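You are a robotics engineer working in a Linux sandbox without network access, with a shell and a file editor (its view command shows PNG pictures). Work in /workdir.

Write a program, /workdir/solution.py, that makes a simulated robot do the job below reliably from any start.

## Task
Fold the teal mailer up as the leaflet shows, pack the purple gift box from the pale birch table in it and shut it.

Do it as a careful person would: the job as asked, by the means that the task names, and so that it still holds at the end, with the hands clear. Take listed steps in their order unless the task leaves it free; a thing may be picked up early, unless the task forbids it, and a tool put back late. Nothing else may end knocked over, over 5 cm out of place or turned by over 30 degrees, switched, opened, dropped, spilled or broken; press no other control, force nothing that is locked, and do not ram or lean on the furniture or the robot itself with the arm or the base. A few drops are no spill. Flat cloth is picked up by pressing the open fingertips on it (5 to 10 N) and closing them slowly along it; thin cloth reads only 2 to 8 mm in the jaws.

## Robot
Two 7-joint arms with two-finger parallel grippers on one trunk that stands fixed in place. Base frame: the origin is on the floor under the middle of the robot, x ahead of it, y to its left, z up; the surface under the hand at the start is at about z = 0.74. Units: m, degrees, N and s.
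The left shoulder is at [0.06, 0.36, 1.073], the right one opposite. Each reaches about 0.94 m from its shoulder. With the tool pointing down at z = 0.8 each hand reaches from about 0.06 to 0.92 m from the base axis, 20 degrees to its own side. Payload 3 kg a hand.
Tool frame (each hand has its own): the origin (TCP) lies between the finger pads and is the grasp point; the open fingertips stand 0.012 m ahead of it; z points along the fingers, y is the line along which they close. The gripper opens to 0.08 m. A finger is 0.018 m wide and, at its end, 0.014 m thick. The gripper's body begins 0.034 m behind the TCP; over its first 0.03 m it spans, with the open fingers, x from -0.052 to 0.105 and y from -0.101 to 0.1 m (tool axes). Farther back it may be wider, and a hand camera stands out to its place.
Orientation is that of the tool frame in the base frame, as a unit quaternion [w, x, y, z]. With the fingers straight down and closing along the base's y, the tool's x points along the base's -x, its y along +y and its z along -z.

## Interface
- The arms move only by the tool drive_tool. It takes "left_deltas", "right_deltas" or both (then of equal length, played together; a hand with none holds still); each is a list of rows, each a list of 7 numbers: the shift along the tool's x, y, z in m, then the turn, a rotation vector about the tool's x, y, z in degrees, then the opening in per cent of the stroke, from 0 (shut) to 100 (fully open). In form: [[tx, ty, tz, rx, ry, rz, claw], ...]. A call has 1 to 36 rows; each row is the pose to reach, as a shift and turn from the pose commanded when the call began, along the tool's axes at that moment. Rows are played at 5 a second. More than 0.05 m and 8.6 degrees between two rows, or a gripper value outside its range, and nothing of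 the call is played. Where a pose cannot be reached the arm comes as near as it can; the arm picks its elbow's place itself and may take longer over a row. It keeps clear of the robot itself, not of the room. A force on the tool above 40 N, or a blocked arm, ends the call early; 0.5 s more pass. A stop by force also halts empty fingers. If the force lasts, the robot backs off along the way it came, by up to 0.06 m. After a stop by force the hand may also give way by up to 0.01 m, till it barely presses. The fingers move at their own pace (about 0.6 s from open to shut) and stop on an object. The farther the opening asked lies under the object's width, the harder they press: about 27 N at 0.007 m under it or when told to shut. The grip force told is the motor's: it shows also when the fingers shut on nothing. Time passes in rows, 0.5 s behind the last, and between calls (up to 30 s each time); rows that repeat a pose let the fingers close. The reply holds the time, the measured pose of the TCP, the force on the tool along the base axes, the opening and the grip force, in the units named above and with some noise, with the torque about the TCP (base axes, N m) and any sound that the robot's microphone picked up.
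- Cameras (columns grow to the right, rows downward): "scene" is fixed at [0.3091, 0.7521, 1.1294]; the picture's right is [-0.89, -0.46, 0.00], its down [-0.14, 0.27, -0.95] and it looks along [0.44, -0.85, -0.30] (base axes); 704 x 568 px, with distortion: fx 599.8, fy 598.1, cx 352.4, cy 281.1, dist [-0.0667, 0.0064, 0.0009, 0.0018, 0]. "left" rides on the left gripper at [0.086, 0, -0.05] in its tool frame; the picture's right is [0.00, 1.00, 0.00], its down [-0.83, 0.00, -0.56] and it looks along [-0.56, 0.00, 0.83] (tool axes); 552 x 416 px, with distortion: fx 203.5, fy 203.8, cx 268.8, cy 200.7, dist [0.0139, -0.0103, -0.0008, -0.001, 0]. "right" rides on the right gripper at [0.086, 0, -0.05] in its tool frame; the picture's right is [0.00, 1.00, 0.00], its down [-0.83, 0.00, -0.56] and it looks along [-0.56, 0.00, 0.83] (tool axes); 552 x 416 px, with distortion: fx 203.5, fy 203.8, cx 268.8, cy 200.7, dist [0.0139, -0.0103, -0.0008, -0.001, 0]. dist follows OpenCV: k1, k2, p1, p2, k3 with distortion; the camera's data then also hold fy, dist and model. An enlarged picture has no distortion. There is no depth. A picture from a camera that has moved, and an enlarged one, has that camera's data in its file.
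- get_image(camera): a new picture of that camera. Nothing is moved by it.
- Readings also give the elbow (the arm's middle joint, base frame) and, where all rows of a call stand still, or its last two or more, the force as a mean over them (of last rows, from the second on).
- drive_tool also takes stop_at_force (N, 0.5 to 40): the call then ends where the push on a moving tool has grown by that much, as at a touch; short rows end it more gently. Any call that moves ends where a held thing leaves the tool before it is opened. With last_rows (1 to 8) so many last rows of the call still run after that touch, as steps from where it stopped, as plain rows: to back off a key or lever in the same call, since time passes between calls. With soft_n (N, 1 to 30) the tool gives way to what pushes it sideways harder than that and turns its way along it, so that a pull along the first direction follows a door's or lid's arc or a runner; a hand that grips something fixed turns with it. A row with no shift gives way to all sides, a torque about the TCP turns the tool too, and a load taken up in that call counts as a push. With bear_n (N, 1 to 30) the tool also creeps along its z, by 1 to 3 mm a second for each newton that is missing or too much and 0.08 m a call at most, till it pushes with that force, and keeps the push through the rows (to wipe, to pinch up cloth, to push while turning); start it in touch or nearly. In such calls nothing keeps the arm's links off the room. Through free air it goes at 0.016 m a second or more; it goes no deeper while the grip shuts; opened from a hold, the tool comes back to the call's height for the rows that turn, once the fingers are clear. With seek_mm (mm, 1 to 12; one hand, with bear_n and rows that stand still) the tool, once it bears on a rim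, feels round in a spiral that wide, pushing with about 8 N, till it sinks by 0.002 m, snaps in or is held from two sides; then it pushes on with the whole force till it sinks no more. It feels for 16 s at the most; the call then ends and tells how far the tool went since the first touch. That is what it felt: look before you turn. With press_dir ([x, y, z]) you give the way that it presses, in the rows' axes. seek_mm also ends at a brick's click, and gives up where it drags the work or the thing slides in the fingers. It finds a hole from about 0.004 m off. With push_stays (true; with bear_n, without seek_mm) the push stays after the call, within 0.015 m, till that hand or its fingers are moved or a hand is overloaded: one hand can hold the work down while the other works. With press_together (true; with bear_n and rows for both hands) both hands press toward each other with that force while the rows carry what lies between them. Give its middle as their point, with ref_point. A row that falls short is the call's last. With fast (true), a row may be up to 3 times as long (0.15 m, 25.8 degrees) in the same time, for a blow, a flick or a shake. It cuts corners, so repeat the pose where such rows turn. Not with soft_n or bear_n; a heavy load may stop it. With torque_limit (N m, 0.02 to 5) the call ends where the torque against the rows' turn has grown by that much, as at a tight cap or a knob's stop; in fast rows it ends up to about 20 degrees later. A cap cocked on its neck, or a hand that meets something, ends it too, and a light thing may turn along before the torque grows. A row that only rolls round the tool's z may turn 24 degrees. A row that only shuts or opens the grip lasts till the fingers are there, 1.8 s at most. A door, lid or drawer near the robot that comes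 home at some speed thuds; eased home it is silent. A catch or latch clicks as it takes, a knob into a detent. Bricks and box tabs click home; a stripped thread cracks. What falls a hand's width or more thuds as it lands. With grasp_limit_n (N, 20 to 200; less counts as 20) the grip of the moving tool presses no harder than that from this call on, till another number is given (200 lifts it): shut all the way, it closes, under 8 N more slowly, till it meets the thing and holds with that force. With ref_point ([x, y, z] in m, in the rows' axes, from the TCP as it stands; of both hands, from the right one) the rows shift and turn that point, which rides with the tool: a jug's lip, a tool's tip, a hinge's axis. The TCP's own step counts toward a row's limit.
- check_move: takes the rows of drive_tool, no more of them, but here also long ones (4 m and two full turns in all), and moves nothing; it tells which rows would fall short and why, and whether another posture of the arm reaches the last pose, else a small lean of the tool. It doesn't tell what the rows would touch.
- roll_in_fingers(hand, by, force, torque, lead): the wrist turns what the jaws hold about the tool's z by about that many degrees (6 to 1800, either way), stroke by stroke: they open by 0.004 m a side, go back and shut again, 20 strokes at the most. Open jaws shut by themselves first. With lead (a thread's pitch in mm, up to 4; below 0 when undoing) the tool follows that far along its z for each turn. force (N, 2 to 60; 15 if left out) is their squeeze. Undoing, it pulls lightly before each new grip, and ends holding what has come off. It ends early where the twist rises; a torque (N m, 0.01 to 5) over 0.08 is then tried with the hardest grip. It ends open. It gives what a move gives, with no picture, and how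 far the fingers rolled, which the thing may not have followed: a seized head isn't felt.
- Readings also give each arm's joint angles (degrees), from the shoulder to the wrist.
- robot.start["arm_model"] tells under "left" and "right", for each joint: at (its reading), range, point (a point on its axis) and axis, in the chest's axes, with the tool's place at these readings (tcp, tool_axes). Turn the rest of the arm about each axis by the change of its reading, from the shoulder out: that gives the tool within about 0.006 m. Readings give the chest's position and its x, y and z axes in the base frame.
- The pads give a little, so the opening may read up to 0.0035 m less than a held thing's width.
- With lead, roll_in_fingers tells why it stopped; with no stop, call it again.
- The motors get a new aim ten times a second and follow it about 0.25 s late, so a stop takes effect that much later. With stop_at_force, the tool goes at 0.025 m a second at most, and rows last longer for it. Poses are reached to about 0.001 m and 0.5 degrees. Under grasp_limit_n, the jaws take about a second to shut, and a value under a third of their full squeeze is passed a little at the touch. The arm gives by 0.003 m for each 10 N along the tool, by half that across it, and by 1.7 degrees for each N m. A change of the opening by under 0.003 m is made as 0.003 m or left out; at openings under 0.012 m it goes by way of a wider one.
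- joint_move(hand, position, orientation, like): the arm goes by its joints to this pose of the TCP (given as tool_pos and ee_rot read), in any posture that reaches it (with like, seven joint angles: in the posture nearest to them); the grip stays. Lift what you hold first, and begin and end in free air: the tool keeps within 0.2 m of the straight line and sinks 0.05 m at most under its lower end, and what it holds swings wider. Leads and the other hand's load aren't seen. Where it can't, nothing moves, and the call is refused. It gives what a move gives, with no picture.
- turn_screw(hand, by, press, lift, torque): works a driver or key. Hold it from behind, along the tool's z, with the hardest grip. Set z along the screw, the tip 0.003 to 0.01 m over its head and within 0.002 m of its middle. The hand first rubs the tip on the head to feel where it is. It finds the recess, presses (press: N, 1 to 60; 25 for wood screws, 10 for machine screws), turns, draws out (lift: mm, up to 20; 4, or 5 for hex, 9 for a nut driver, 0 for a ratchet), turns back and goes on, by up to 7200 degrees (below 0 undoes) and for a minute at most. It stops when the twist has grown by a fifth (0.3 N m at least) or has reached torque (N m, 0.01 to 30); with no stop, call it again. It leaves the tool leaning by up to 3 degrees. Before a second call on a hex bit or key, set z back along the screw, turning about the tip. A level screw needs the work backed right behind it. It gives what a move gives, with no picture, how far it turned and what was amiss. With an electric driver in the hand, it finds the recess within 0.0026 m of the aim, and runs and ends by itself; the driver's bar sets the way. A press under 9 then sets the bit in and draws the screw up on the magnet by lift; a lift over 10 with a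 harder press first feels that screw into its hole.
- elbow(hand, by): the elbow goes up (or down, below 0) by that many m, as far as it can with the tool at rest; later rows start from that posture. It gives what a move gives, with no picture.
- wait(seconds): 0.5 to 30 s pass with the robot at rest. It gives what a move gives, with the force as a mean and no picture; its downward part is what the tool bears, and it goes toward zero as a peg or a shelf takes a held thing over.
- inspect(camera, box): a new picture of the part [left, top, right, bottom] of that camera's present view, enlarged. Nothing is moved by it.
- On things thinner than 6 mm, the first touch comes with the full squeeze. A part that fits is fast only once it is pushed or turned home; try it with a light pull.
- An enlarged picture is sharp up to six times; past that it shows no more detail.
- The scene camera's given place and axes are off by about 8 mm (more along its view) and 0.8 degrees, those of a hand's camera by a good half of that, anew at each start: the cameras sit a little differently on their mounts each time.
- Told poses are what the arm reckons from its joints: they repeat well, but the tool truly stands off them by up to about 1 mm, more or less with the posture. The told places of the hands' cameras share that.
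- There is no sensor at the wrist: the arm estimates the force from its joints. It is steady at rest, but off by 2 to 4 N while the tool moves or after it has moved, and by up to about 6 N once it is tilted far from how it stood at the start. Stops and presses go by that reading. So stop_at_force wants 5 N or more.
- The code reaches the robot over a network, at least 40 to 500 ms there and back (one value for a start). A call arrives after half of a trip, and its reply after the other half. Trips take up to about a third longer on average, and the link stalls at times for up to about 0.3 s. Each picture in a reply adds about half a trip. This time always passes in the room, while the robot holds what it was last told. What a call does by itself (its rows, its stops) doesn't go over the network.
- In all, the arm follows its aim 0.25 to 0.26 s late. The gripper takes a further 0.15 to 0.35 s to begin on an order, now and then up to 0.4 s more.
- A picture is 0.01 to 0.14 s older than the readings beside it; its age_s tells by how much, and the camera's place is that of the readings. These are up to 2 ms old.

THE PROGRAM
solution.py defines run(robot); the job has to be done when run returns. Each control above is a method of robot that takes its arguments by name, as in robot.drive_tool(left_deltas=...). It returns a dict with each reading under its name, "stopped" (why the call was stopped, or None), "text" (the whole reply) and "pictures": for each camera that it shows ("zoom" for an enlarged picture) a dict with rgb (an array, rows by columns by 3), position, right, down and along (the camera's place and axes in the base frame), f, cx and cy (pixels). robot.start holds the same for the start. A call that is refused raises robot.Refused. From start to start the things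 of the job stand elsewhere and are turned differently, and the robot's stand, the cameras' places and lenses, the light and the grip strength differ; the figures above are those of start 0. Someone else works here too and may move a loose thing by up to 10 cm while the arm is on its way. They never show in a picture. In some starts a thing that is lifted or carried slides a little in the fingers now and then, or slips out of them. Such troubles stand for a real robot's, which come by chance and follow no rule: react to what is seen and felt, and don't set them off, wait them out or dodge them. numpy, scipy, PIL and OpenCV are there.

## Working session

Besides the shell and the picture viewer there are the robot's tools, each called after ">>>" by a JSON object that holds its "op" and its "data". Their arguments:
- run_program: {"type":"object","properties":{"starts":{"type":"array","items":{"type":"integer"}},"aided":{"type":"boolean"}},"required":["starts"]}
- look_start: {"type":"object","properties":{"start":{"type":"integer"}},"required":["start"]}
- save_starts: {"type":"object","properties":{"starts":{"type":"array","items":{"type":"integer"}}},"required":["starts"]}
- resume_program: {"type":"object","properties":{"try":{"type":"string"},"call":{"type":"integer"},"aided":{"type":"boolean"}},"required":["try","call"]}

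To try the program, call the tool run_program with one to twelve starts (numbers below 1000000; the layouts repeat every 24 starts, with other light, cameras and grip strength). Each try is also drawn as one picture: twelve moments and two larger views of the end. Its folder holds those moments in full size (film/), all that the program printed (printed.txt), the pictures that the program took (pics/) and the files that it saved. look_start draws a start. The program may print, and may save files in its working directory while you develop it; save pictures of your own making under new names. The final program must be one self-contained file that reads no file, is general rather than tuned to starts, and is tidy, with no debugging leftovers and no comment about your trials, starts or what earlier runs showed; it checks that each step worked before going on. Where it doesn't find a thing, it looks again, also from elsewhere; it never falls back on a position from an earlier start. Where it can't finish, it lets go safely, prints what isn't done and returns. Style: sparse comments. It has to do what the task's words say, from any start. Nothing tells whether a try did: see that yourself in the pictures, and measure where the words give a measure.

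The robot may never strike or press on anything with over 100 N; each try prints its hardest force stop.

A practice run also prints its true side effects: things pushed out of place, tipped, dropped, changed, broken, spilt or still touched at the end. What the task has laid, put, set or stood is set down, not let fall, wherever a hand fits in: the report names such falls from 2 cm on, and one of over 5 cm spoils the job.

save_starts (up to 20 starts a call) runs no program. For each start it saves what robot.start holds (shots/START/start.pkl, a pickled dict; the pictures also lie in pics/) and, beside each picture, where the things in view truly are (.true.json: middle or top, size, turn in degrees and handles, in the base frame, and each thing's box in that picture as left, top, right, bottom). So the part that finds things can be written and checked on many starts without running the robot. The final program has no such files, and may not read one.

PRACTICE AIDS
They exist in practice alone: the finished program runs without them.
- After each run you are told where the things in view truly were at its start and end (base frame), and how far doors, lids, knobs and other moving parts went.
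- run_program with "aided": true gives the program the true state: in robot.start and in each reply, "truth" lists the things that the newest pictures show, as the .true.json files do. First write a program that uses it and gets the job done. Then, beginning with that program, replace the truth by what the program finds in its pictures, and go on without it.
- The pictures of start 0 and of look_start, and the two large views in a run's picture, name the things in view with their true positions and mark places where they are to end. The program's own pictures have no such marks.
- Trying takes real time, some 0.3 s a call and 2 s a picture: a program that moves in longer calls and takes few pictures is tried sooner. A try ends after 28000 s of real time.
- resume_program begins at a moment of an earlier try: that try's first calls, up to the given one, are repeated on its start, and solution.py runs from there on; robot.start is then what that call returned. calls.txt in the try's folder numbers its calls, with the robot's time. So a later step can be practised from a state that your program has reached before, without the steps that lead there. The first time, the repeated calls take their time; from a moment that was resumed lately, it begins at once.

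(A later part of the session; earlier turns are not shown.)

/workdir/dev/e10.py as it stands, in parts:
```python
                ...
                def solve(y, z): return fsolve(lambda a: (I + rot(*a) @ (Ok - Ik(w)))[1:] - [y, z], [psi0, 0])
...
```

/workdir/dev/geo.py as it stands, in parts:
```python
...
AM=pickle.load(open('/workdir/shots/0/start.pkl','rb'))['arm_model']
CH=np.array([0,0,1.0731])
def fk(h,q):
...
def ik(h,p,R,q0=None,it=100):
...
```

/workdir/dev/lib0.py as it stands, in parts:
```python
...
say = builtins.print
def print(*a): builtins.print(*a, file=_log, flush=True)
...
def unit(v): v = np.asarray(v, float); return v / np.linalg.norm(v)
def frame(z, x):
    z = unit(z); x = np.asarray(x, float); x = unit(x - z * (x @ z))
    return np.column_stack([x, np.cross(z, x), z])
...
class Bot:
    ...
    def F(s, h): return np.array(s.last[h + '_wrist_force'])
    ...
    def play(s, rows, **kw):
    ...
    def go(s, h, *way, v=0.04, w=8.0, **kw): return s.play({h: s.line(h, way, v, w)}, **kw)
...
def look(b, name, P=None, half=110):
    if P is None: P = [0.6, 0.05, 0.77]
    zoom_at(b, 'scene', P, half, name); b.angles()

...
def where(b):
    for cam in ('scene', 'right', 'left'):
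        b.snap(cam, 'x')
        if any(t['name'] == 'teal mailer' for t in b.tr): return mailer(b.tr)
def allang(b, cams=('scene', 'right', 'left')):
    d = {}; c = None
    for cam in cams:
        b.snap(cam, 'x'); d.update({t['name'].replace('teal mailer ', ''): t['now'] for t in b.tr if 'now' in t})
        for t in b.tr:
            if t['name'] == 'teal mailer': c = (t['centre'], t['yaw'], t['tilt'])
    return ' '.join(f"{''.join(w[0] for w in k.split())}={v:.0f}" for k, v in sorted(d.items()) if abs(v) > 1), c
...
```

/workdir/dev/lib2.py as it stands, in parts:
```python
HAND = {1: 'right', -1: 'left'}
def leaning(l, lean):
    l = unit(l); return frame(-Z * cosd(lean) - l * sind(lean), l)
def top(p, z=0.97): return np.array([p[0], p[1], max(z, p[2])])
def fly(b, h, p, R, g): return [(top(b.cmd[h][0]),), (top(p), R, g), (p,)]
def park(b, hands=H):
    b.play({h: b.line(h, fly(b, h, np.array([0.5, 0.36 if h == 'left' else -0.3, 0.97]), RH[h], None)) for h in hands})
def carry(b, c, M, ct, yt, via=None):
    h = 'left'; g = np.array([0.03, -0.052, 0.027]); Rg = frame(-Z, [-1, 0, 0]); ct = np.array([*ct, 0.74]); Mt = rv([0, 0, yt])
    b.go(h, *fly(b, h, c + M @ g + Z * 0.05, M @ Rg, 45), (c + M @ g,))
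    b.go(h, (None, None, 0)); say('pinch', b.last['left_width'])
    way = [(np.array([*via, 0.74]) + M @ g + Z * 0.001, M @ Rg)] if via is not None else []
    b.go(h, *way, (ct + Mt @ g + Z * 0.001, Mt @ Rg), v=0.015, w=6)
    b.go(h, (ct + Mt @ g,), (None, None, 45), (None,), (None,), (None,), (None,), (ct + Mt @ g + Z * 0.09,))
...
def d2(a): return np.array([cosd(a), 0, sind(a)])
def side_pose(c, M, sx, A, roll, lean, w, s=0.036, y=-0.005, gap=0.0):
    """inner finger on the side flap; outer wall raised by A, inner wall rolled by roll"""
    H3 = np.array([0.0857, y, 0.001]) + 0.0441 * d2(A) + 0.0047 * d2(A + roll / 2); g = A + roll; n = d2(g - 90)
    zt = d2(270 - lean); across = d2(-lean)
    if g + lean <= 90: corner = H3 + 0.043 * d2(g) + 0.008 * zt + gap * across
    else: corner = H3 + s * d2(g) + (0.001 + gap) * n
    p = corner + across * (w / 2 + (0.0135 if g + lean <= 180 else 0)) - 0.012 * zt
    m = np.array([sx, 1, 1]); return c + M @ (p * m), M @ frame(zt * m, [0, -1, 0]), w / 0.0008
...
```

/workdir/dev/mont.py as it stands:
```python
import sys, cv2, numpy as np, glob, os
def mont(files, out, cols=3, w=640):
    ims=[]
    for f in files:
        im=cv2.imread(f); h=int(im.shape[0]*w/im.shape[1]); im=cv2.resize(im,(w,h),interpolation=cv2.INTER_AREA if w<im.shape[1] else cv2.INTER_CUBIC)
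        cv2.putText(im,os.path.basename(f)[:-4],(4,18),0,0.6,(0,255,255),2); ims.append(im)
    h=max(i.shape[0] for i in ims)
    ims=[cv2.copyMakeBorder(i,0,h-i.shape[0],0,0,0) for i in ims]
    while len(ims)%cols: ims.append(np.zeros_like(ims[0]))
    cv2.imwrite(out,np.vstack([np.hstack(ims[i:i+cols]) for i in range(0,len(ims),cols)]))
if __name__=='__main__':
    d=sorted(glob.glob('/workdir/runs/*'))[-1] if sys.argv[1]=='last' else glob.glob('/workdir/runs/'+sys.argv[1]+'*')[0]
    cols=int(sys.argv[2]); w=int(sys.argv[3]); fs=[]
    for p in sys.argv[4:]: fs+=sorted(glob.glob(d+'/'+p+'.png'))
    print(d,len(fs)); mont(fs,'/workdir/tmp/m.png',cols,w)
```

View /workdir/start0/pics/000_scene.png

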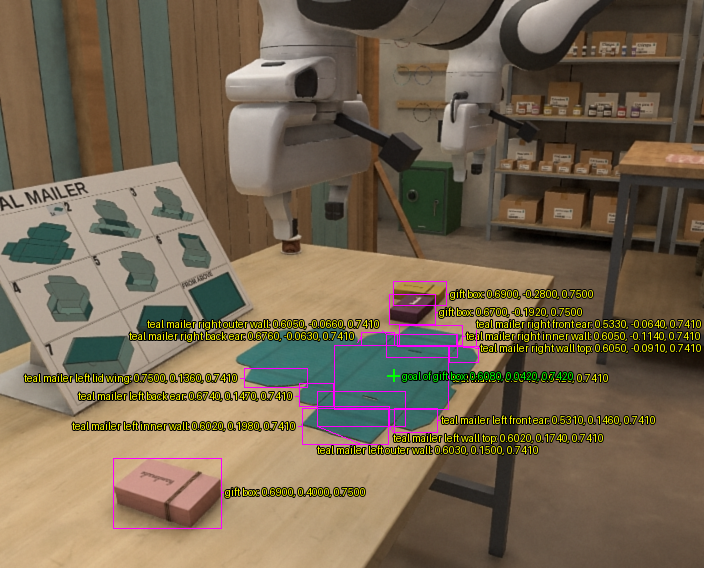

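```bash
cd /workdir; ls runs/003_start0 runs/004_start0 runs/029_start0 tmp | head -120; cat runs/029_start0/printed.txt | head -40
```

```text
runs/003_start0:
calls.txt
film
film.png
pics
printed.txt
solution.py
z0.png
z1.png
z2.png
z3.png
z4.png
z5.png
z6.png

runs/004_start0:
a0.png
a1.png
a2.png
a3.png
a4.png
a5.png
a6.pkl
a6.png
a70.pkl
a70.png
a71.pkl
a71.png
a72.pkl
a72.png
a73.pkl
a73.png
calls.txt
film
film.png
pics
printed.txt
solution.py

runs/029_start0:
c1.png
calls.txt
film
film.png
log.txt
pics
printed.txt
s1.png
s2.png
s3.png
solution.py
x.png

tmp:
lay0.png
lay1.png
m.png
m1.png
m2.png
pinch 0.0019
 top bw=76 fw=82 lfe=-8 rfe=154
 top bw=74 fw=81 lfe=-8 rbe=151 rfe=81
fw=81 lfe=-8 rbe=79 rfe=74 ([0.559, 0.061, 0.741], -90.0, 0)
 top bw=74 fw=80 lbe=2 lfe=155 rbe=79 rfe=74
 top bw=74 fw=79 lbe=151 lfe=82 rbe=79 rfe=74
fw=79 lbe=79 lfe=71 rbe=79 rfe=74 ([0.559, 0.061, 0.741], -90.0, 0)
pinch 0.0019
fw=84 lbe=79 lfe=71 rbe=79 ([0.528, 0.061, 0.741], -115.0, 0)
MARK 219.8
 30 [ 0.5 -2.4 -0.8] bw=71 fw=84 lbe=79 lfe=71 low=2 rbe=79 rfe=74 riw=11 row=16 rwt=12 ([0.529, 0.061, 0.743], -115.0, 2)
 90 [-0.9 -2.  -0.1] fw=79 lbe=79 lfe=71 low=1 rbe=86 rfe=88 riw=7 row=82 rwt=8 ([0.529, 0.061, 0.743], -115.0, 1)
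 r74 [ 0.9 -0.8  2.3] bw=71 fw=78 lbe=79 lfe=71 rbe=101 rfe=97 riw=13 row=92 rwt=54 ([0.529, 0.061, 0.741], -115.0, 0)
 r140 [-4.2 -1.9 31. ] bw=71 fw=76 lbe=79 lfe=71 rbe=93 rfe=95 riw=112 row=92 rwt=19 ([0.529, 0.061, 0.741], -115.0, 0)
 shut 0.0159 [ 3.7  5.1 17.8] bw=73 fw=78 lbe=79 lfe=71 rbe=90 rfe=90 riw=119 row=90 rwt=40 ([0.529, 0.06, 0.741], -115.0, 0)
fw=78 lbe=79 lfe=71 rbe=79 riw=68 rwt=28 ([0.514, 0.068, 0.741], -115.0, 0)
```

```bash
cd /workdir; python3 dev/mont.py 003 2 700 'z0' 'z1' 'z2' 'z3'; cp tmp/m.png tmp/m1.png;  python3 dev/mont.py 029 2 600 'c1' 's1' 's2' 's3'
```

```text
/workdir/runs/003_start0 4
/workdir/runs/029_start0 4
```

View /workdir/tmp/m1.png

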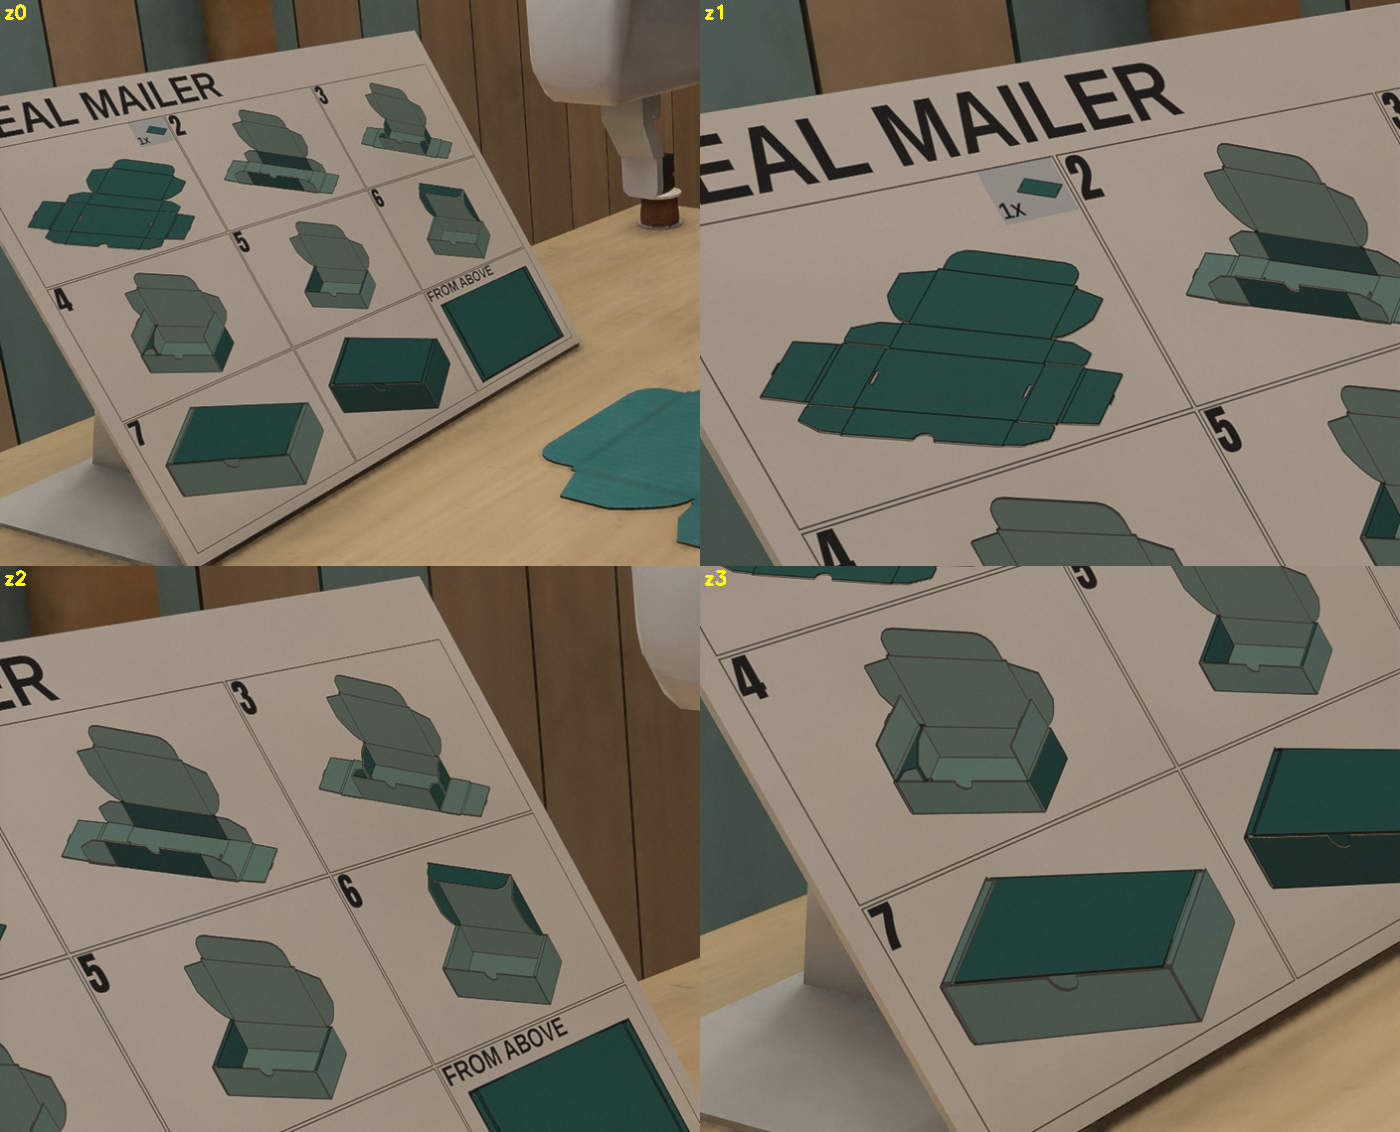

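View /workdir/tmp/m.png

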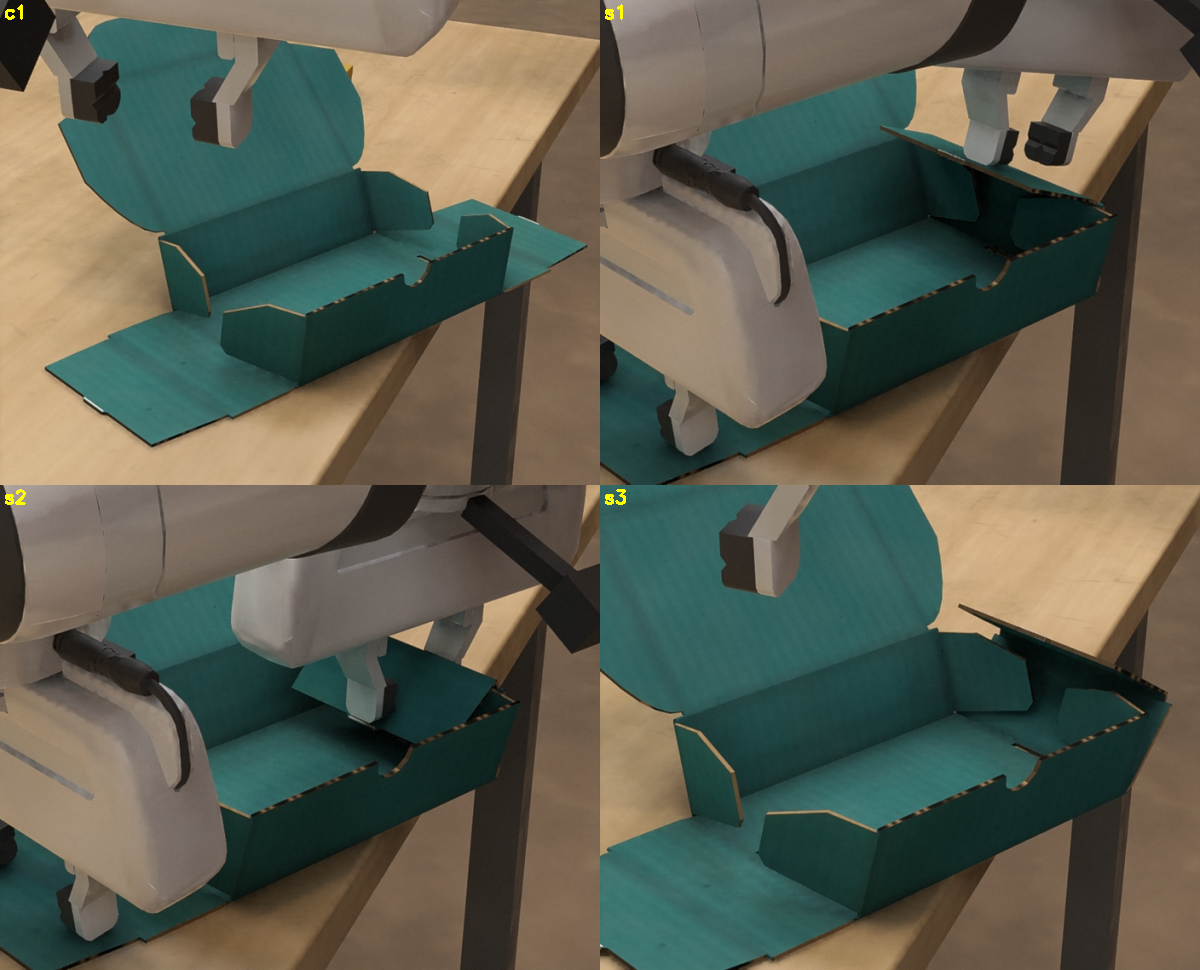

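```bash
cd /workdir; grep -l wait dev/e*.py; grep -n wait dev/e*.py | cut -c1-220; for r in 018 019 020 021 022 026; do echo == $r; head -c 900 runs/${r}_start0/printed.txt; done; cat dev/e21.py; tail -5 runs/032_start6/calls.txt; wc -l runs/032_start6/calls.txt
```

```text
dev/e2.py
dev/e3.py
dev/e4.py
dev/e5.py
dev/e6.py
dev/e8.py
dev/e2.py:8:    print(b.r.wait(seconds=0.5)['right_wrist_force'])
dev/e3.py:25:        robot.wait(seconds=10); b.snap('scene','x'); b.angles()
dev/e4.py:25:    robot.wait(seconds=10); look(b, f'd{b.n:02}w', o, 70)
dev/e5.py:23:        robot.wait(seconds=10); b.snap('scene', 'x'); b.angles()
dev/e6.py:30:        f = ang(b, 'front wall'); robot.wait(seconds=10); g = ang(b, 'front wall')
dev/e8.py:21:        h = ang(b, 'front wall'); F = robot.wait(seconds=1)['right_wrist_force']; cc = mailer(b.tr)[0] - c
dev/e8.py:26:            f = ang(b, 'front wall'); F0 = robot.wait(seconds=1)['right_wrist_force']
dev/e8.py:30:    robot.wait(seconds=30); say(ang(b, 'front wall'))
== 018
yaw 16 0.0015 0.1: F [-3.3  5.3 14.7] M [0.19, -0.14, -0.31] 0.2 0.2 0.2 0.2 ('', ([0.604, 0.042, 0.741], -88.0, 0))
yaw 22 0.0025 0.2: F [-3.   5.3 16.9] M [0.26, -0.33, -0.26] 0.4 0.4 0.4 0.4 ('', ([0.603, 0.041, 0.741], -87.0, 0))
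== 019
grip N8 i0.003 s0 st0.003 psi30: F [-2.2 -0.8  9.4] M [0.0, 0.15, 0.14] w 0.0673 g 0.1 ANGLE 0.4 ('', ([0.607, 0.042, 0.741], -90.0, 0))
grip N12 i0.003 s0 st0.003 psi30: F [-3.6  3.  13.3] M [-0.17, -0.12, 0.14] w 0.0681 g 2.1 ANGLE 0.8 ('', ([0.611, 0.041, 0.741], -90.0, 0))
grip N12 i0.003 s0.003 st0.003 psi30: F [-2.   1.9 11.1] M [0.08, -0.01, 0.08] w 0.0673 g 0.8 ANGLE 1.4 ('fw=1', ([0.619, 0.04, 0.741], -90.0, 0))
grip N16 i0.003 s0 st0.003 psi30: F [-3.6  2.2 15.2] M [0.14, -0.41, 0.17] w 0.0684 g 3.2 ANGLE 7.5 ('', ([0.623, 0.039, 0.741], -90.0, 0))
grip N16 i0.003 s0.003 st0.002 psi30: F [-2.3  1.7 13.4] M [0.1, -0.75, 0.21] w 0.0692 g 4.4 STOP stopped in row 4 (left hand): the force  ('lfe=1', ([0.651, 0.037, 0.741], -91.0, 0))
yaw N20 i0.003 s0.5 st0.002 psi30: F [-4.2  4.7 15.6] M [0.25, -0.66, 0.02] ANGLE 0.0 ('lfe=1', ([0.654, 0.038, 0.741], -89.0, 0))
yaw N28 i0.003 s0.4 == 020
{'left': (0, 0)} (0, 0.08) 0 0.003 0.005 -> [0.001 0.072] -4
{'left': (0, 0)} (-0.06, 0) 0 0.003 0.01 -> [-0.052 -0.001] 1
{'left': (0, 0)} (0.04, 0) 0 0.003 0.0015 -> [ 0.033 -0.001] 0
{'left': (0, 0)} (0, -0.05) 0 0.003 0.02 -> [ 0.001 -0.04 ] 2
{'left': (-0.155, 0), 'right': (0.155, 0)} (0, 0) 20 0.003 0.005 -> [-0.001  0.001] 15
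{'left': (-0.155, 0), 'right': (0.155, 0)} (0, 0) -20 0.005 0.005 -> [-0.001 -0.001] -15
{'left': (-0.11, 0), 'right': (0.11, 0)} (0, 0) -20 0.003 0.005 -> [-0.002 -0.001] -15
stop
{'left': (-0.07, -0.04), 'right': (0.07, 0.04)} (0, 0) 20 0.003 0.005 -> [0.002 0.001] 0
{'left': (0, 0)} (0, 0) 40 0.003 0.005 -> [-0.004  0.   ] 6
{'left': (0, 0)} (0, 0.04) -40 0.003 0.005 -> [0.002 0.023] -6
== 021
[0.571 0.059 0.74 ] -58.00000000000001
[0.576 0.047 0.74 ] -40.0
ABORT stopped in row 12 (right hand): the force on the tool passed its limit at 40 N (the readings are from after the stop); the commanded pose is now the measured one
== 022
  place [0.604 0.042] -89.0
  place [0.59  0.031] -59.0
  place [0.584 0.031] -28.0
  place [0.529 0.034] -2.0
  place [0.503 0.03 ] 0.0
60 [ 0.  -3.5 -1. ] fw=58 ([0.503, 0.031, 0.741], -1.0, 0)
120 [ 0.  -3.   0.7] fw=118 ([0.503, 0.031, 0.741], -1.0, 0)
135 [ 0.7 -3.   2.3] fw=133 ([0.503, 0.031, 0.741], -1.0, 0)
145 [-1.3 -5.3  5.8] fw=142 lfe=-10 rfe=-10 ([0.503, 0.031, 0.741], -1.0, 0)
152 [-0.9 -6.2  7.5] fw=148 lfe=-24 rfe=-24 ([0.503, 0.031, 0.741], -1.0, 0)
fw=84 lfe=-8 rfe=-8 ([0.503, 0.031, 0.741], -1.0, 0)
== 026
86 [ 0.   2.2 -1.2] bw=74 fw=84 lfe=-8 l=15 rfe=-8 tf=4 ([0.504, 0.031, 0.741], -1.0, 0)
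free bw=33 fw=84 lfe=-8 l=4 rfe=-8 tf=1 ([0.504, 0.031, 0.741], -1.0, 0)
80 [ 1.   2.5 -0.2] bw=75 fw=84 l=8 rfe=-8 tf=1 ([0.504, 0.031, 0.741], -1.0, 0)
100 [0.1 3.3 0.2] [-1.6 -0.5 13. ] bw=98 fw=84 l=4 rfe=-8 ([0.504, 0.031, 0.741], 0.0, 0)
120 [0.5 6.5 2.1] [-1.9 -0.8 13.1] bw=115 fw=84 lfe=-8 l=-5 rfe=-8 ([0.504, 0.031, 0.741], 0.0, 0)
130 [-2.7  8.6  6.4] [-1.4 -2.4 13. ] bw=122 fw=84 lfe=-8 l=-19 rfe=-8 ([0.505, 0.03, 0.741], 0.0, 0)
140 [0.8 8.6 6.5] [-1.3 -3.  13.2] bw=133 fw=84 lfe=-8 l=-40 rfe=-8 ([0.505, 0.03, 0.741], 0.0, 0)
146 [ 0.7  8.9 15.2] [-0.9 -2.8 13. ] bw=136 fw=84 lfe=-8 l=-45 rfe=-8 ([0.505, 0.03, 0.741], 0.0, 0)
152 [-2.3 10.9 21.7] [-0.3 -3.1 12.7] bw=142 fw=84 lbe=-9 lfe=-8 l=-55 rbe=-9 rfe=-8 ([0.505, 0.03, 0.741], 0.0, 0)
bw=78 fw=84 lfe=-8 l=-23 rfe=-8 tf=1 ([0.505, 0.0import pickle
def main(robot):
    b = Bot(robot); rng = np.random.default_rng(1); data = []
    def ori(s):
        yaw = rng.choice([0, 0, 90, 90, rng.uniform(-20, 120)]) * -s
        l = rv([0, 0, rng.uniform(0, 90) * -s]) @ [-1, 0, 0] if rng.random() < 0.4 else np.array([0, s, 0])
        return rv(np.cross(Z, l) * rng.choice([0, 10, 20, 30, 40])) @ rv([0, 0, yaw]) @ DOWN
    def rec(kind): data.append((kind, {k: v for k, v in b.last.items() if k != 'pictures'}))
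    for i in range(170):
        x = rng.uniform(0.5, 0.72); y = rng.uniform(-0.08, 0.1); z = 0.88
        dz = rng.choice([0, 0, 0.03, -0.03, 0.1, -0.1]); dx = rng.uniform(-0.1, 0.1)
        pl = np.array([x + dx / 2, y, z + max(dz, 0)]); pr = np.array([x - dx / 2, y, z + max(-dz, 0)]); Y = np.array([0, 1., 0])
        try:
            b.both([(b.cmd['left'][0] * [1, 0, 1] + Y * 0.27,), (pl + Y * 0.22, ori(1), 0)], [(b.cmd['right'][0] * [1, 0, 1] - Y * 0.27,), (pr - Y * 0.22, ori(-1), 0)], v=0.049, w=8.5); rec('free')
            b.both([(pl + Y * 0.13,)], [(pr - Y * 0.13,)]); rec('free')
            for k in range(12, -8, -2):
                b.both([(pl + Y * 0.01 * k,)], [(pr - Y * 0.01 * k,)], v=0.01); rec('free')
        except SystemError as e: rec(str(e))
        pickle.dump(data, open('d.pkl', 'wb'))
64 94.0 s drive_tool
65 96.0 s drive_tool
66 96.0 s get_image
67 96.5 s get_image
68 96.8 s get_image
68 runs/032_start6/calls.txt
```

```bash
cd /workdir; cat > dev/e22.py <<'E'
def hold_ears(b, c, M, sx, lean=35):
    h = HAND[sx]; R = leaning(M @ [sx, 0, 0], lean); at = lambda z: c + M @ [sx * 0.087, 0, z] - R @ [0, 0, 0.012]
    b.go(h, *fly(b, h, at(0.056), R, 100))
    b.go(h, (at(0.046),), v=0.002); say('touch', b.F(h), *allang(b))
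    b.play({h: [(at(z), R, w / 0.0008) for z, w in zip(np.linspace(0.045, 0.038, 8), np.linspace(0.077, 0.054, 8))]}); say('held', b.F(h), *allang(b))
def main(robot):
    b = Bot(robot); c, M = where(b)
    hold_ears(b, c, M, -1); look(b, 's0', c + Z * 0.04, 110)
    sx = 1; h = HAND[sx]; w = 0.03; at = lambda *a, **k: side_pose(c, M, sx, *a, w=w, **k); out = M @ [sx, 0, 0]
    p, R, g = at(0, 0, 25, gap=0.003)
    b.go(h, *fly(b, h, p + out * 0.025 - Z * 0.004, R, g), (p - Z * 0.004,))
    b.play({h: [at(a, 0, 25) for a in np.linspace(0, 30, 9)]}); say(' 30', b.F(h), *allang(b))
    b.play({h: [at(a, 0, 25) for a in np.linspace(30, 90, 13)]}); say(' 90', b.F(h), *allang(b))
    b.play({h: [at(90, r, np.interp(r, [0, 70], [25, 15])) for r in np.linspace(0, 74, 12)]}); say(' r74', b.F(h), *allang(b)); look(b, 's1', c + Z * 0.04, 100)
    b.play({h: [at(90, r, np.interp(r, [76, 130], [15, 0]), s=np.interp(r, [76, 115, 140], [0.0225, 0.026, 0.035])) for r in np.linspace(76, 140, 12)]}); say(' r140', b.F(h), *allang(b)); look(b, 's2', c + Z * 0.04, 100)
    p = c + M @ [sx * 0.0833, -0.005, 0.024]
    b.play({h: [(b.cmd[h][0] + (p - b.cmd[h][0]) * t, b.cmd[h][1], g * (1 - t)) for t in np.linspace(0, 1, 7)] + [(p, b.cmd[h][1], 0)] * 4}); say(' shut', b.last[h + '_width'], b.F(h), *allang(b))
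    b.go('right', (None, None, 40), *[(None,)] * 4, (b.cmd['right'][0] + Z * 0.06,)); park(b); say(*allang(b)); look(b, 's3', c + Z * 0.04, 100)
E
cat > mk.sh <<'E'
#!/bin/sh
cd /workdir; cat dev/lib0.py dev/lib1.py dev/lib2.py dev/lib3.py dev/$1.py > solution.py
E
chmod +x mk.sh; touch dev/lib3.py; ./mk.sh e22; sed -n 150,160p runs/029_start0/calls.txt
```

```text
150 219.8 s drive_tool
151 219.9 s get_image
152 220.4 s get_image
153 220.7 s get_image
154 221.0 s get_image
155 221.2 s inspect
156 221.6 s get_image
157 225.0 s drive_tool
158 226.4 s drive_tool
159 231.8 s drive_tool
160 234.2 s drive_tool
```

>>> {"op": "resume_program", "data": {"try": "029_start0", "call": 156, "aided": true}}

```text
start 0: the program ran to its end; ended at 255 s after 31 calls; force stops 1, the hardest at 46 N; side effects: po box right front ear is still touched; po box right back ear is still touched; po box left back ear is still touched; po box left dust is still touched; picture: runs/033_start0/film.png
truly, at the start (base frame, m): teal mailer middle [0.604, 0.042, 0.741], turned -89.0 degrees; gift box middle [0.67, -0.192, 0.75], turned -89.0 degrees; teal mailer inside top [0.608, 0.042, 0.742], turned -89.0 degrees; gift box middle [0.69, -0.28, 0.75], turned 3.0 degrees; teal mailer left inner wall middle [0.602, 0.198, 0.741], turned to 0.0 degrees (shut 90.0, open 0.0); teal mailer left wall top middle [0.602, 0.174, 0.741], turned to 0.0 degrees (shut 90.0, open 0.0); teal mailer right inner wall middle [0.605, -0.114, 0.741], turned to 0.0 degrees (shut 90.0, open 0.0); teal mailer left outer wall middle [0.603, 0.15, 0.741], turned to -0.0 degrees (shut 90.0, open 0.0); teal mailer right wall top middle [0.605, -0.091, 0.741], turned to 0.0 degrees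 (shut 90.0, open 0.0); teal mailer left back ear middle [0.674, 0.147, 0.741], turned to 0.0 degrees (shut 90.0, open 0.0); teal mailer left front ear middle [0.531, 0.146, 0.741], turned to -0.0 degrees (shut 90.0, open 0.0); teal mailer right outer wall middle [0.605, -0.066, 0.741], turned to -0.0 degrees (shut 90.0, open 0.0); gift box middle [0.69, 0.4, 0.75], turned 5.0 degrees; teal mailer right front ear middle [0.533, -0.064, 0.741], turned to -0.0 degrees (shut 90.0, open 0.0); teal mailer right back ear middle [0.676, -0.063, 0.741], turned to 0.0 degrees (shut 90.0, open 0.0); teal mailer left lid wing middle [0.75, 0.136, 0.741], turned to 0.0 degrees (shut 90.0, open 0.0)
truly, at the end (base frame, m): teal mailer middle [0.528, 0.06, 0.741], turned -115.0 degrees; gift box middle [0.67, -0.192, 0.75], turned -89.0 degrees; teal mailer inside top [0.532, 0.058, 0.742], turned -115.0 degrees; teal mailer right front ear middle [0.465, -0.006, 0.761], turned to 81.7 degrees (shut 90.0, open 0.0); teal mailer right back ear middle [0.519, -0.032, 0.763], turned to 80.2 degrees (shut 90.0, open 0.0); teal mailer left front ear middle [0.54, 0.151, 0.761], turned to 79.6 degrees (shut 90.0, open 0.0); teal mailer left back ear middle [0.594, 0.126, 0.763], turned to 78.7 degrees (shut 90.0, open 0.0); teal mailer right outer wall middle [0.482, -0.038, 0.741], turned to -0.0 degrees (shut 90.0, open 0.0); teal mailer left outer wall middle [0.575, 0.157, 0.741], turned to 0.0 degrees (shut 90.0, open 0.0); teal mailer left wall top middle [0.585, 0.179, 0.741], turned to -0.0 degrees (shut 90.0, open 0.0); teal mailer right wall top middle [0.472, -0.059, 0.743], turned to 44.1 degrees (shut 90.0, open 0.0); teal mailer right inner wall middle [0.465, -0.074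, 0.759], turned to -0.1 degrees (shut 90.0, open 0.0); teal mailer left inner wall middle [0.595, 0.201, 0.741], turned to 0.2 degrees (shut 90.0, open 0.0); teal mailer left lid wing middle [0.649, 0.106, 0.823], turned to -6.6 degrees (shut 90.0, open 0.0); teal mailer front wall middle [0.483, 0.081, 0.763], turned to 92.1 degrees (shut 90.0, open 0.0); teal mailer back wall middle [0.576, 0.037, 0.763], turned to 86.4 degrees (shut 90.0, open 0.0)
truly, parts that move: teal mailer left inner wall turns from 90 (shut) to 0 (open) degrees: 0 at the start, 0 to 0.3 on the way, 0.2 at the end; teal mailer left wall top turns from 90 (shut) to 0 (open) degrees: 0 at the start, -0.2 to 0 on the way, -0 at the end; teal mailer right inner wall turns from 90 (shut) to 0 (open) degrees: 0 at the start, -0.1 to 14.3 on the way, -0.1 at the end; teal mailer left outer wall turns from 90 (shut) to 0 (open) degrees: -0 at the start, -0 to 3.6 on the way, 0 at the end; teal mailer right wall top turns from 90 (shut) to 0 (open) degrees: 0 at the start, -0.2 to 78.1 on the way, 44.1 at the end; teal mailer left back ear turns from 90 (shut) to 0 (open) degrees: 0 at the start, -0.2 to 150.8 on the way, 78.7 at the end; teal mailer left front ear turns from 90 (shut) to 0 (open) degrees: -0 at the start, -8.1 to 154.9 on the way, 79.6 at the end; teal mailer right outer wall turns from 90 (shut) to 0 (open) degrees: -0 at the start, -0 to 7 on the way, -0 at the end
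touch [-1.3  1.   6.4] bw=71 fw=84 lbe=78 lfe=71 l=-24 rbe=79 rfe=74 tf=1 ([0.529, 0.061, 0.741], -115.0, 0)
held [-1.3  2.3 14.1] bw=89 fw=92 lbe=78 lfe=77 llw=-10 l=-40 rbe=79 rfe=74 ([0.529, 0.061, 0.741], -115.0, 0)
 30 [-1.4 -1.4 -2.2] bw=89 fw=91 lbe=80 lfe=80 llw=-11 low=3 rbe=79 rfe=74 riw=14 row=7 rwt=21 ([0.529, 0.06, 0.745], -115.0, 3)
 90 [ 0.  -2.1 -1.1] fw=90 lbe=83 lfe=84 llw=-10 low=4 rbe=79 rfe=75 riw=8 row=7 rwt=78 ([0.529, 0.059, 0.746], -115.0, 4)
 r74 [-0.4 -0.4 -0.2] fw=92 lbe=79 lfe=80 llw=-10 low=2 rbe=79 rfe=75 rwt=44 ([0.529, 0.059, 0.743], -115.0, 1)
 r140 [-3.1 -0.6 20.2] bw=91 fw=92 lbe=78 lfe=79 llw=-10 rbe=79 rfe=77 rwt=44 ([0.529, 0.059, 0.741], -115.0, 0)
ABORT stopped in row 8 (right hand): the force on the tool passed its limit at 46 N (the readings are from after the stop); the commanded pose is now the measured one
```

```bash
cd /workdir; cat > dev/lib3.py <<'E'
def hold_ears(b, c, M, sx, lean=35):
    h = HAND[sx]; R = leaning(M @ [sx, 0, 0], lean); at = lambda z: c + M @ [sx * 0.087, 0, z] - R @ [0, 0, 0.012]
    b.go(h, *fly(b, h, at(0.056), R, 100))
    b.go(h, (at(0.046),), v=0.002)
    b.play({h: [(at(z), R, w / 0.0008) for z, w in zip(np.linspace(0.045, 0.038, 8), np.linspace(0.077, 0.054, 8))]}); say('held', b.F(h), *allang(b))
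def hold_base(b, c, M, sx, x=0.03):
    h = HAND[sx]; R = M @ leaning([0, -1, 0], 0); p = c + M @ [sx * x, -0.005, 0.014]
    b.go(h, *fly(b, h, p + Z * 0.004, R, 40)); b.go(h, (p - Z * 0.004,), v=0.002)
def raise_side(b, c, M, sx):
    h = HAND[sx]; R = leaning([sx * 0.26, -1, 0], 55); s = -np.sign(R[0, 1] * sx)
    def at(A, gap=0, dy=0):
        q = np.array([0.0857, -0.052 - dy, 0.001]) + 0.034 * d2(A) + (0.001 + gap) * d2(A - 90)
        return c + M @ (q * [sx, 1, 1] - R @ [-0.009, s * 0.0135, 0.001]), M @ R, 0
    p, Rw, g = at(0, 0.004, 0.04)
    b.go(h, (top(b.cmd[h][0]),), (p + Z * 0.15, Rw, 0), (p,), at(0, 0.004))
    b.play({h: [at(a) for a in np.linspace(0, 45, 8)]}); say(' 45', b.F(h), *allang(b))
    b.play({h: [at(a) for a in np.linspace(45, 92, 8)]}); say(' 92', b.F(h), *allang(b)); look(b, 'r1', c + Z * 0.04, 110)
    b.play({h: [at(a) for a in np.linspace(92, 25, 8)]})
    b.go(h, at(25, 0, 0.04), (at(25, 0, 0.06)[0] + Z * 0.12,)); say(' free', *allang(b))
def roll_side(b, c, M, sx):
    h = HAND[sx]; w = 0.03; at = lambda *a, **k: side_pose(c, M, sx, *a, w=w, **k); out = M @ [sx, 0, 0]
    def tip(A):
        zt = d2(240); corner = np.array([0.0857, -0.005, 0.001]) + 0.085 * d2(A) + 0.001 * d2(A - 90); m = np.array([sx, 1, 1])
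        return c + M @ ((corner + d2(-30) * (w / 2 + 0.0135) - 0.012 * zt) * m), M @ frame(zt * m, [0, -1, 0]), w / 0.0008
    p, R, g = tip(33)
    b.go(h, *fly(b, h, p + out * 0.025, R, g), (p,))
    b.play({h: [tip(a) for a in np.linspace(33, 90, 14)]}); say(' 90', b.F(h), *allang(b))
    b.play({h: [at(90, r, np.interp(r, [0, 70], [30, 15])) for r in np.linspace(0, 74, 12)]}); say(' r74', b.F(h), *allang(b)); look(b, 's1', c + Z * 0.04, 100)
    b.play({h: [at(90, r, np.interp(r, [76, 130], [15, 0]), s=np.interp(r, [76, 115, 140], [0.0225, 0.026, 0.035])) for r in np.linspace(76, 110, 7)]}); say(' r110', b.F(h), *allang(b))
    b.play({h: [at(90, r, np.interp(r, [76, 130], [15, 0]), s=np.interp(r, [76, 115, 140], [0.0225, 0.026, 0.035])) for r in np.linspace(110, 140, 7)]}); say(' r140', b.F(h), *allang(b)); look(b, 's2', c + Z * 0.04, 100)
    p = c + M @ [sx * 0.0833, -0.005, 0.024]; g = w / 0.0008
    b.play({h: [(b.cmd[h][0] + (p - b.cmd[h][0]) * t, b.cmd[h][1], g * (1 - t)) for t in np.linspace(0, 1, 7)] + [(p, b.cmd[h][1], 0)] * 4}); say(' shut', b.last[h + '_width'], b.F(h), *allang(b))
E
cat > dev/e23.py <<'E'
def main(robot):
    b = Bot(robot); c, M = where(b); carry(b, c, M, (0.508, 0.06), -90); c, M = where(b)
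    hold_base(b, c, M, -1); say(*allang(b))
    raise_side(b, c, M, 1)
    hold_ears(b, c, M, -1); say('MARK', b.last['time_s']); look(b, 's0', c + Z * 0.04, 110)
    roll_side(b, c, M, 1)
    b.go('right', (None, None, 40), *[(None,)] * 4, (b.cmd['right'][0] + Z * 0.06,)); park(b); say(*allang(b)); look(b, 's3', c + Z * 0.04, 100)
E
./mk.sh e23
```

```text
(no output)
```

>>> {"op": "resume_program", "data": {"try": "029_start0", "call": 156, "aided": true}}

```text
start 0: the program ran to its end; ended at 245 s after 12 calls; force stops 0; side effects: po box is still touched; picture: runs/034_start0/film.png
truly, at the start (base frame, m): teal mailer middle [0.604, 0.042, 0.741], turned -89.0 degrees; gift box middle [0.67, -0.192, 0.75], turned -89.0 degrees; teal mailer inside top [0.608, 0.042, 0.742], turned -89.0 degrees; gift box middle [0.69, -0.28, 0.75], turned 3.0 degrees; teal mailer left inner wall middle [0.602, 0.198, 0.741], turned to 0.0 degrees (shut 90.0, open 0.0); teal mailer left wall top middle [0.602, 0.174, 0.741], turned to 0.0 degrees (shut 90.0, open 0.0); teal mailer right inner wall middle [0.605, -0.114, 0.741], turned to 0.0 degrees (shut 90.0, open 0.0); teal mailer left outer wall middle [0.603, 0.15, 0.741], turned to -0.0 degrees (shut 90.0, open 0.0); teal mailer right wall top middle [0.605, -0.091, 0.741], turned to 0.0 degrees (shut 90.0, open 0.0); teal mailer left back ear middle [0.674, 0.147, 0.741], turned to 0.0 degrees (shut 90.0, open 0.0); teal mailer left front ear middle [0.531, 0.146, 0.741], turned to -0.0 degrees (shut 90.0, open 0.0); teal mailer right outer wall middle [0.605, -0.066, 0.741], turned to -0.0 degrees (shut 90.0, open 0.0); gift box middle [0.69, 0.4, 0.75], turned 5.0 degrees; teal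 mailer right front ear middle [0.533, -0.064, 0.741], turned to -0.0 degrees (shut 90.0, open 0.0); teal mailer right back ear middle [0.676, -0.063, 0.741], turned to 0.0 degrees (shut 90.0, open 0.0); teal mailer left lid wing middle [0.75, 0.136, 0.741], turned to 0.0 degrees (shut 90.0, open 0.0)
truly, at the end (base frame, m): teal mailer middle [0.507, 0.06, 0.741], turned -90.0 degrees; gift box middle [0.67, -0.192, 0.75], turned -89.0 degrees; teal mailer inside top [0.511, 0.06, 0.742], turned -90.0 degrees; teal mailer front wall middle [0.454, 0.06, 0.763], turned to 84.4 degrees (shut 90.0, open 0.0); teal mailer left front ear middle [0.474, 0.151, 0.763], turned to 70.6 degrees (shut 90.0, open 0.0); teal mailer back wall middle [0.565, 0.061, 0.762], turned to 70.8 degrees (shut 90.0, open 0.0); teal mailer left back ear middle [0.544, 0.148, 0.767], turned to 79.0 degrees (shut 90.0, open 0.0); teal mailer right front ear middle [0.474, -0.029, 0.763], turned to 73.5 degrees (shut 90.0, open 0.0); teal mailer left outer wall middle [0.506, 0.168, 0.741], turned to 0.0 degrees (shut 90.0, open 0.0); teal mailer right wall top middle [0.507, -0.072, 0.741], turned to -0.2 degrees (shut 90.0, open 0.0); teal mailer right inner wall middle [0.507, -0.096, 0.742], turned to 0.2 degrees (shut 90.0, open 0.0); teal mailer right outer wall middle [0.507, -0.048, 0.741], turned to 0.5 degrees (shut 90.0, open 0.0); teal mailer left wall top middle [0.506, 0.193, 0.741], turned to -0.2 degrees (shut 90.0, open 0.0); teal mailer left inner wall middle [0.506, 0.216, 0.741], turned to 0.2 degrees (shut 90.0, open 0.0); teal mailer right back ear middle [0.544, -0.027, 0.767], turned to 79.3 degrees (shut 90.0, open 0.0); teal mailer lid middle [0.606, 0.061, 0.819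], turned to -24.3 degrees (shut 90.0, open 0.0)
truly, parts that move: teal mailer left inner wall turns from 90 (shut) to 0 (open) degrees: 0 at the start, 0 to 0.2 on the way, 0.2 at the end; teal mailer left wall top turns from 90 (shut) to 0 (open) degrees: 0 at the start, -0.2 to 0 on the way, -0.2 at the end; teal mailer right inner wall turns from 90 (shut) to 0 (open) degrees: 0 at the start, 0 to 0.2 on the way, 0.2 at the end; teal mailer left outer wall turns from 90 (shut) to 0 (open) degrees: -0 at the start, -0 to -0 on the way, 0 at the end; teal mailer right wall top turns from 90 (shut) to 0 (open) degrees: 0 at the start, -0.2 to 0 on the way, -0.2 at the end; teal mailer left back ear turns from 90 (shut) to 0 (open) degrees: 0 at the start, 0 to 79.1 on the way, 79 at the end; teal mailer left front ear turns from 90 (shut) to 0 (open) degrees: -0 at the start, -0 to 70.6 on the way, 70.6 at the end; teal mailer right outer wall turns from 90 (shut) to 0 (open) degrees: -0 at the start, -0 to 0.5 on the way, 0.5 at the end
pinch 0.0019
bw=71 fw=84 lbe=79 lfe=71 l=-24 rbe=79 rfe=74 ([0.507, 0.06, 0.741], -90.0, 0)
ABORT right hand out of reach, approached as far as the arm can: row 16 (row 16: joint 5, 7 at its end (1 is at the shoulder); short by 0.037 m and 0.0 degrees)
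```

```bash
cd /workdir; sed -i "s/g={s.last\[h+'_finger_force'\]}\" for h in rows/g={s.last[h+'_finger_force']} q={np.round(s.last[h+'_joint angles']).astype(int)} e={np.round(s.last[h+'_elbow'],2)}\" for h in rows/" dev/lib0.py; tail -5 runs/034_start0/log.txt; cat > tmp/t.py <<'E'
import sys; sys.path.insert(0,'dev')
from geo import *
Z=np.array([0,0,1.])
def sind(a): return np.sin(np.radians(a))
def cosd(a): return np.cos(np.radians(a))
def leaning(l, lean):
    l = unit(l); return frame(-Z * cosd(lean) - l * sind(lean), l)
print(AM['right']['range'], AM['right']['at'])
rng=np.random.default_rng(0)
def sols(h,p,R,n=60):
    rg=np.array(AM[h]['range']); out=[]
    for i in range(n):
        q,e,m=ik(h,p,R,rng.uniform(rg[:,0],rg[:,1])*0.8,60)
        if e<1e-3: out.append((m,q,fk(h,q)[2][3]))
    out.sort(key=lambda t:-t[0]); keep=[]
    for m,q,e in out:
        if all(np.abs(q-k[1]).max()>35 for k in keep): keep.append((m,q,e))
    for m,q,e in keep[:7]: print(round(m),q.round(0),e.round(2))
if __name__=='__main__':
  for x in (0.455,0.6):
    print(x); sols('right',np.array([x,-0.07,0.74]),leaning([-1,-0.26,0],55))
E
python3 tmp/t.py
```

```text
#4 t=231.2  l p=[0.4556 0.0304 0.8575] err=[-0.4  0.4  0.5] ang=[-0.   0.2  0.1] F=[ 0.1 -0.3 -2. ] M=[0.04, -0.02, 0.13] w=0.0359 g=0.0
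#5 t=236.5  l p=[0.4994 0.0912 0.758 ] err=[-1.6  0.2  0. ] ang=[-0.1 -0.   0.1] F=[-1.   0.9 -1.4] M=[0.04, -0.28, 0.04] w=0.0318 g=0.0
#6 t=237.9  l p=[0.4994 0.0909 0.7538] err=[-1.6 -0.1  3.8] ang=[-0.1 -0.1 -0. ] F=[-2.8  1.9  9.8] M=[-0.02, 0.01, 0.07] w=0.0318 g=0.1
#7 t=244.9  r p=[ 0.4122 -0.0737  0.7655] err=[-39.4  -0.4  36.3] ang=[-0.7  0.2 -0.1] F=[ 1.5  0.9 -0.4] M=[-0.01, 0.25, 0.14] w=0.0 g=20.7
   > right hand out of reach, approached as far as the arm can: row 16 (row 16: joint 5, 7 at its end (1 is at the shoulder); short by 0.037 m and 0.0 degrees)
[[-164.0, 164.0], [-99.0, 99.0], [-164.0, 164.0], [6.0, 174.0], [-164.0, 164.0], [-33.0, 179.0], [-209.0, 119.0]] [9.48, 4.5, 4.58, 124.3, -0.48, 51.24, 14.29]
0.455
15 [  45.   32.   -2.  139. -149.   47. -184.] [ 0.23 -0.2   1.3 ]
13 [  83.   41.  -35.  136. -151.   35. -162.] [ 0.14 -0.11  1.27]
1 [-158.  -33. -163.  140. -150.   52. -194.] [ 0.27 -0.25  1.29]
0.6
5 [  41.   43.  -11.  115. -159.   31. -181.] [ 0.28 -0.19  1.25]
0 [ -38.   79.   59.  122. -164.   56.  108.] [ 0.35 -0.5   1.09]
```

```bash
cd /workdir; cat > dev/ikx.py <<'E'
import sys; sys.path.insert(0,'/workdir/dev')
from geo import *
Z=np.array([0,0,1.])
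def sind(a): return np.sin(np.radians(a))
def cosd(a): return np.cos(np.radians(a))
def leaning(l, lean):
    l = unit(l); return frame(-Z * cosd(lean) - l * sind(lean), l)
def rod(a,t):
    K=np.zeros(a.shape[:-1]+(3,3)); K[...,0,1]=-a[...,2];K[...,0,2]=a[...,1];K[...,1,0]=a[...,2];K[...,1,2]=-a[...,0];K[...,2,0]=-a[...,1];K[...,2,1]=a[...,0]
    return np.eye(3)+np.sin(t)[...,None,None]*K+(1-np.cos(t))[...,None,None]*K@K
def fkb(h,Q):
    m=AM[h]; n=len(Q); R=np.tile(np.eye(3),(n,1,1)); t=np.zeros((n,3)); pts=[];axs=[]
    for i in range(7):
        a=R@unit(m['axis'][i]); p=R@np.array(m['point'][i])+t; pts.append(p+CH); axs.append(a)
        G=rod(a,np.radians(Q[:,i]-m['at'][i])); R=G@R; t=np.einsum('nij,nj->ni',G,t-p)+p
    Rt=Rot.from_matrix(np.array(m['tool_axes']).T).as_matrix()
    return R@np.array(m['tcp'])+t+CH, R@Rt, np.stack(pts,1), np.stack(axs,1)
def sols(h,p,R,n=600,seed=0):
    rg=np.array(AM[h]['range']); Q=np.random.default_rng(seed).uniform(rg[:,0],rg[:,1],(n,7)); Q[:,1]=abs(Q[:,1]); Q[:,0]*=0.6; Q[:,2]*=0.7
    for k in range(45):
        pp,RR,pts,axs=fkb(h,Q); e=np.c_[p-pp,0.3*Rot.from_matrix(R@RR.transpose(0,2,1)).as_rotvec()]
        J=np.concatenate([np.cross(axs,pp[:,None]-pts),0.3*axs],2).transpose(0,2,1); nn=np.linalg.norm(e,axis=1)
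        e*=np.minimum(1,0.15/np.maximum(nn,1e-9))[:,None]
        dq=J.transpose(0,2,1)@np.linalg.solve(J@J.transpose(0,2,1)+1e-4*np.eye(6),e[...,None])
        Q=np.clip(Q+np.degrees(dq[...,0]),rg[:,0],rg[:,1])
    ok=(nn<5e-4)&(abs(Q[:,0])<120)&(abs(Q[:,2])<130); Q=Q[ok]; E=pts[ok,3]; mg=np.minimum(Q-rg[:,0],rg[:,1]-Q).min(1)
    return Q,E,mg
def show(h,p,R,k=6,sep=35):
    Q,E,mg=sols(h,np.asarray(p,float),R); keep=[]
    for i in np.argsort(-mg):
        if all(np.abs(Q[i]-Q[j]).max()>sep for j in keep): keep.append(i)
    for i in keep[:k]: print('  ',round(mg[i]),Q[i].round(0).astype(int),E[i].round(2))
E
cat > tmp/t.py <<'E'
import sys; sys.path.insert(0,'dev')
from ikx import *
for lean in (35,45,55):
  for x in (0.455,0.6):
    print(lean,x); show('right',[x,-0.07,0.74],leaning([-1,-0.26,0],lean),4)
E
python3 tmp/t.py
```

```text
35 0.455
   26 [116  71 -55 132 138  25 -60] [-0.02 -0.05  1.13]
   25 [-66 -68 126 132 139  23 -64] [-0.01 -0.05  1.15]
   20 [ -44   79   64  141 -143   66   99] [ 0.34 -0.53  1.1 ]
   18 [  46   33   -9  129 -146   16 -190] [ 0.24 -0.2   1.3 ]
35 0.6
   37 [ 81  62 -44 109 127  14 -75] [ 0.16 -0.07  1.17]
   30 [-92 -69 129 111 126  21 -66] [ 0.13 -0.05  1.14]
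   26 [ -33   71   58  117 -131   46   93] [ 0.36 -0.47  1.13]
   16 [  61   52  -26  102  148    1 -112] [ 0.24 -0.12  1.21]
45 0.455
   17 [  35   31    3  135 -147   34 -192] [ 0.25 -0.22  1.3 ]
   9 [  71   36  -28  132 -155   24 -168] [ 0.18 -0.14  1.28]
   9 [ -42   76   61  143 -155   69  109] [ 0.34 -0.52  1.11]
   6 [120  76 -55 131 158  22 -72] [-0.04 -0.05  1.1 ]
45 0.6
   17 [-83 -81 122 113 147  25 -72] [ 0.09 -0.03  1.08]
   17 [ 97  80 -58 113 147  25 -72] [ 0.09 -0.03  1.08]
   16 [ -35   74   59  120 -148   50  103] [ 0.36 -0.48  1.12]
   11 [  32   43   -4  110 -153   18 -194] [ 0.3  -0.22  1.25]
55 0.455
   15 [  47   32   -4  139 -149   46 -183] [ 0.23 -0.19  1.3 ]
   13 [  82   40  -34  136 -151   36 -162] [ 0.14 -0.11  1.27]
   8 [   8   37   29  141 -152   56 -201] [ 0.3  -0.29  1.28]
   2 [ 108   61  -52  132 -162   24 -127] [ 0.03 -0.05  1.18]
55 0.6
   7 [  14   43   15  117 -157   38 -201] [ 0.32 -0.27  1.25]
   4 [  49   44  -18  115 -160   30 -175] [ 0.26 -0.17  1.25]
   2 [ -33   71   56  122 -162   54  116] [ 0.36 -0.47  1.13]
   1 [107  97 -63 114 163  27 -67] [ 0.04 -0.04  0.99]
```

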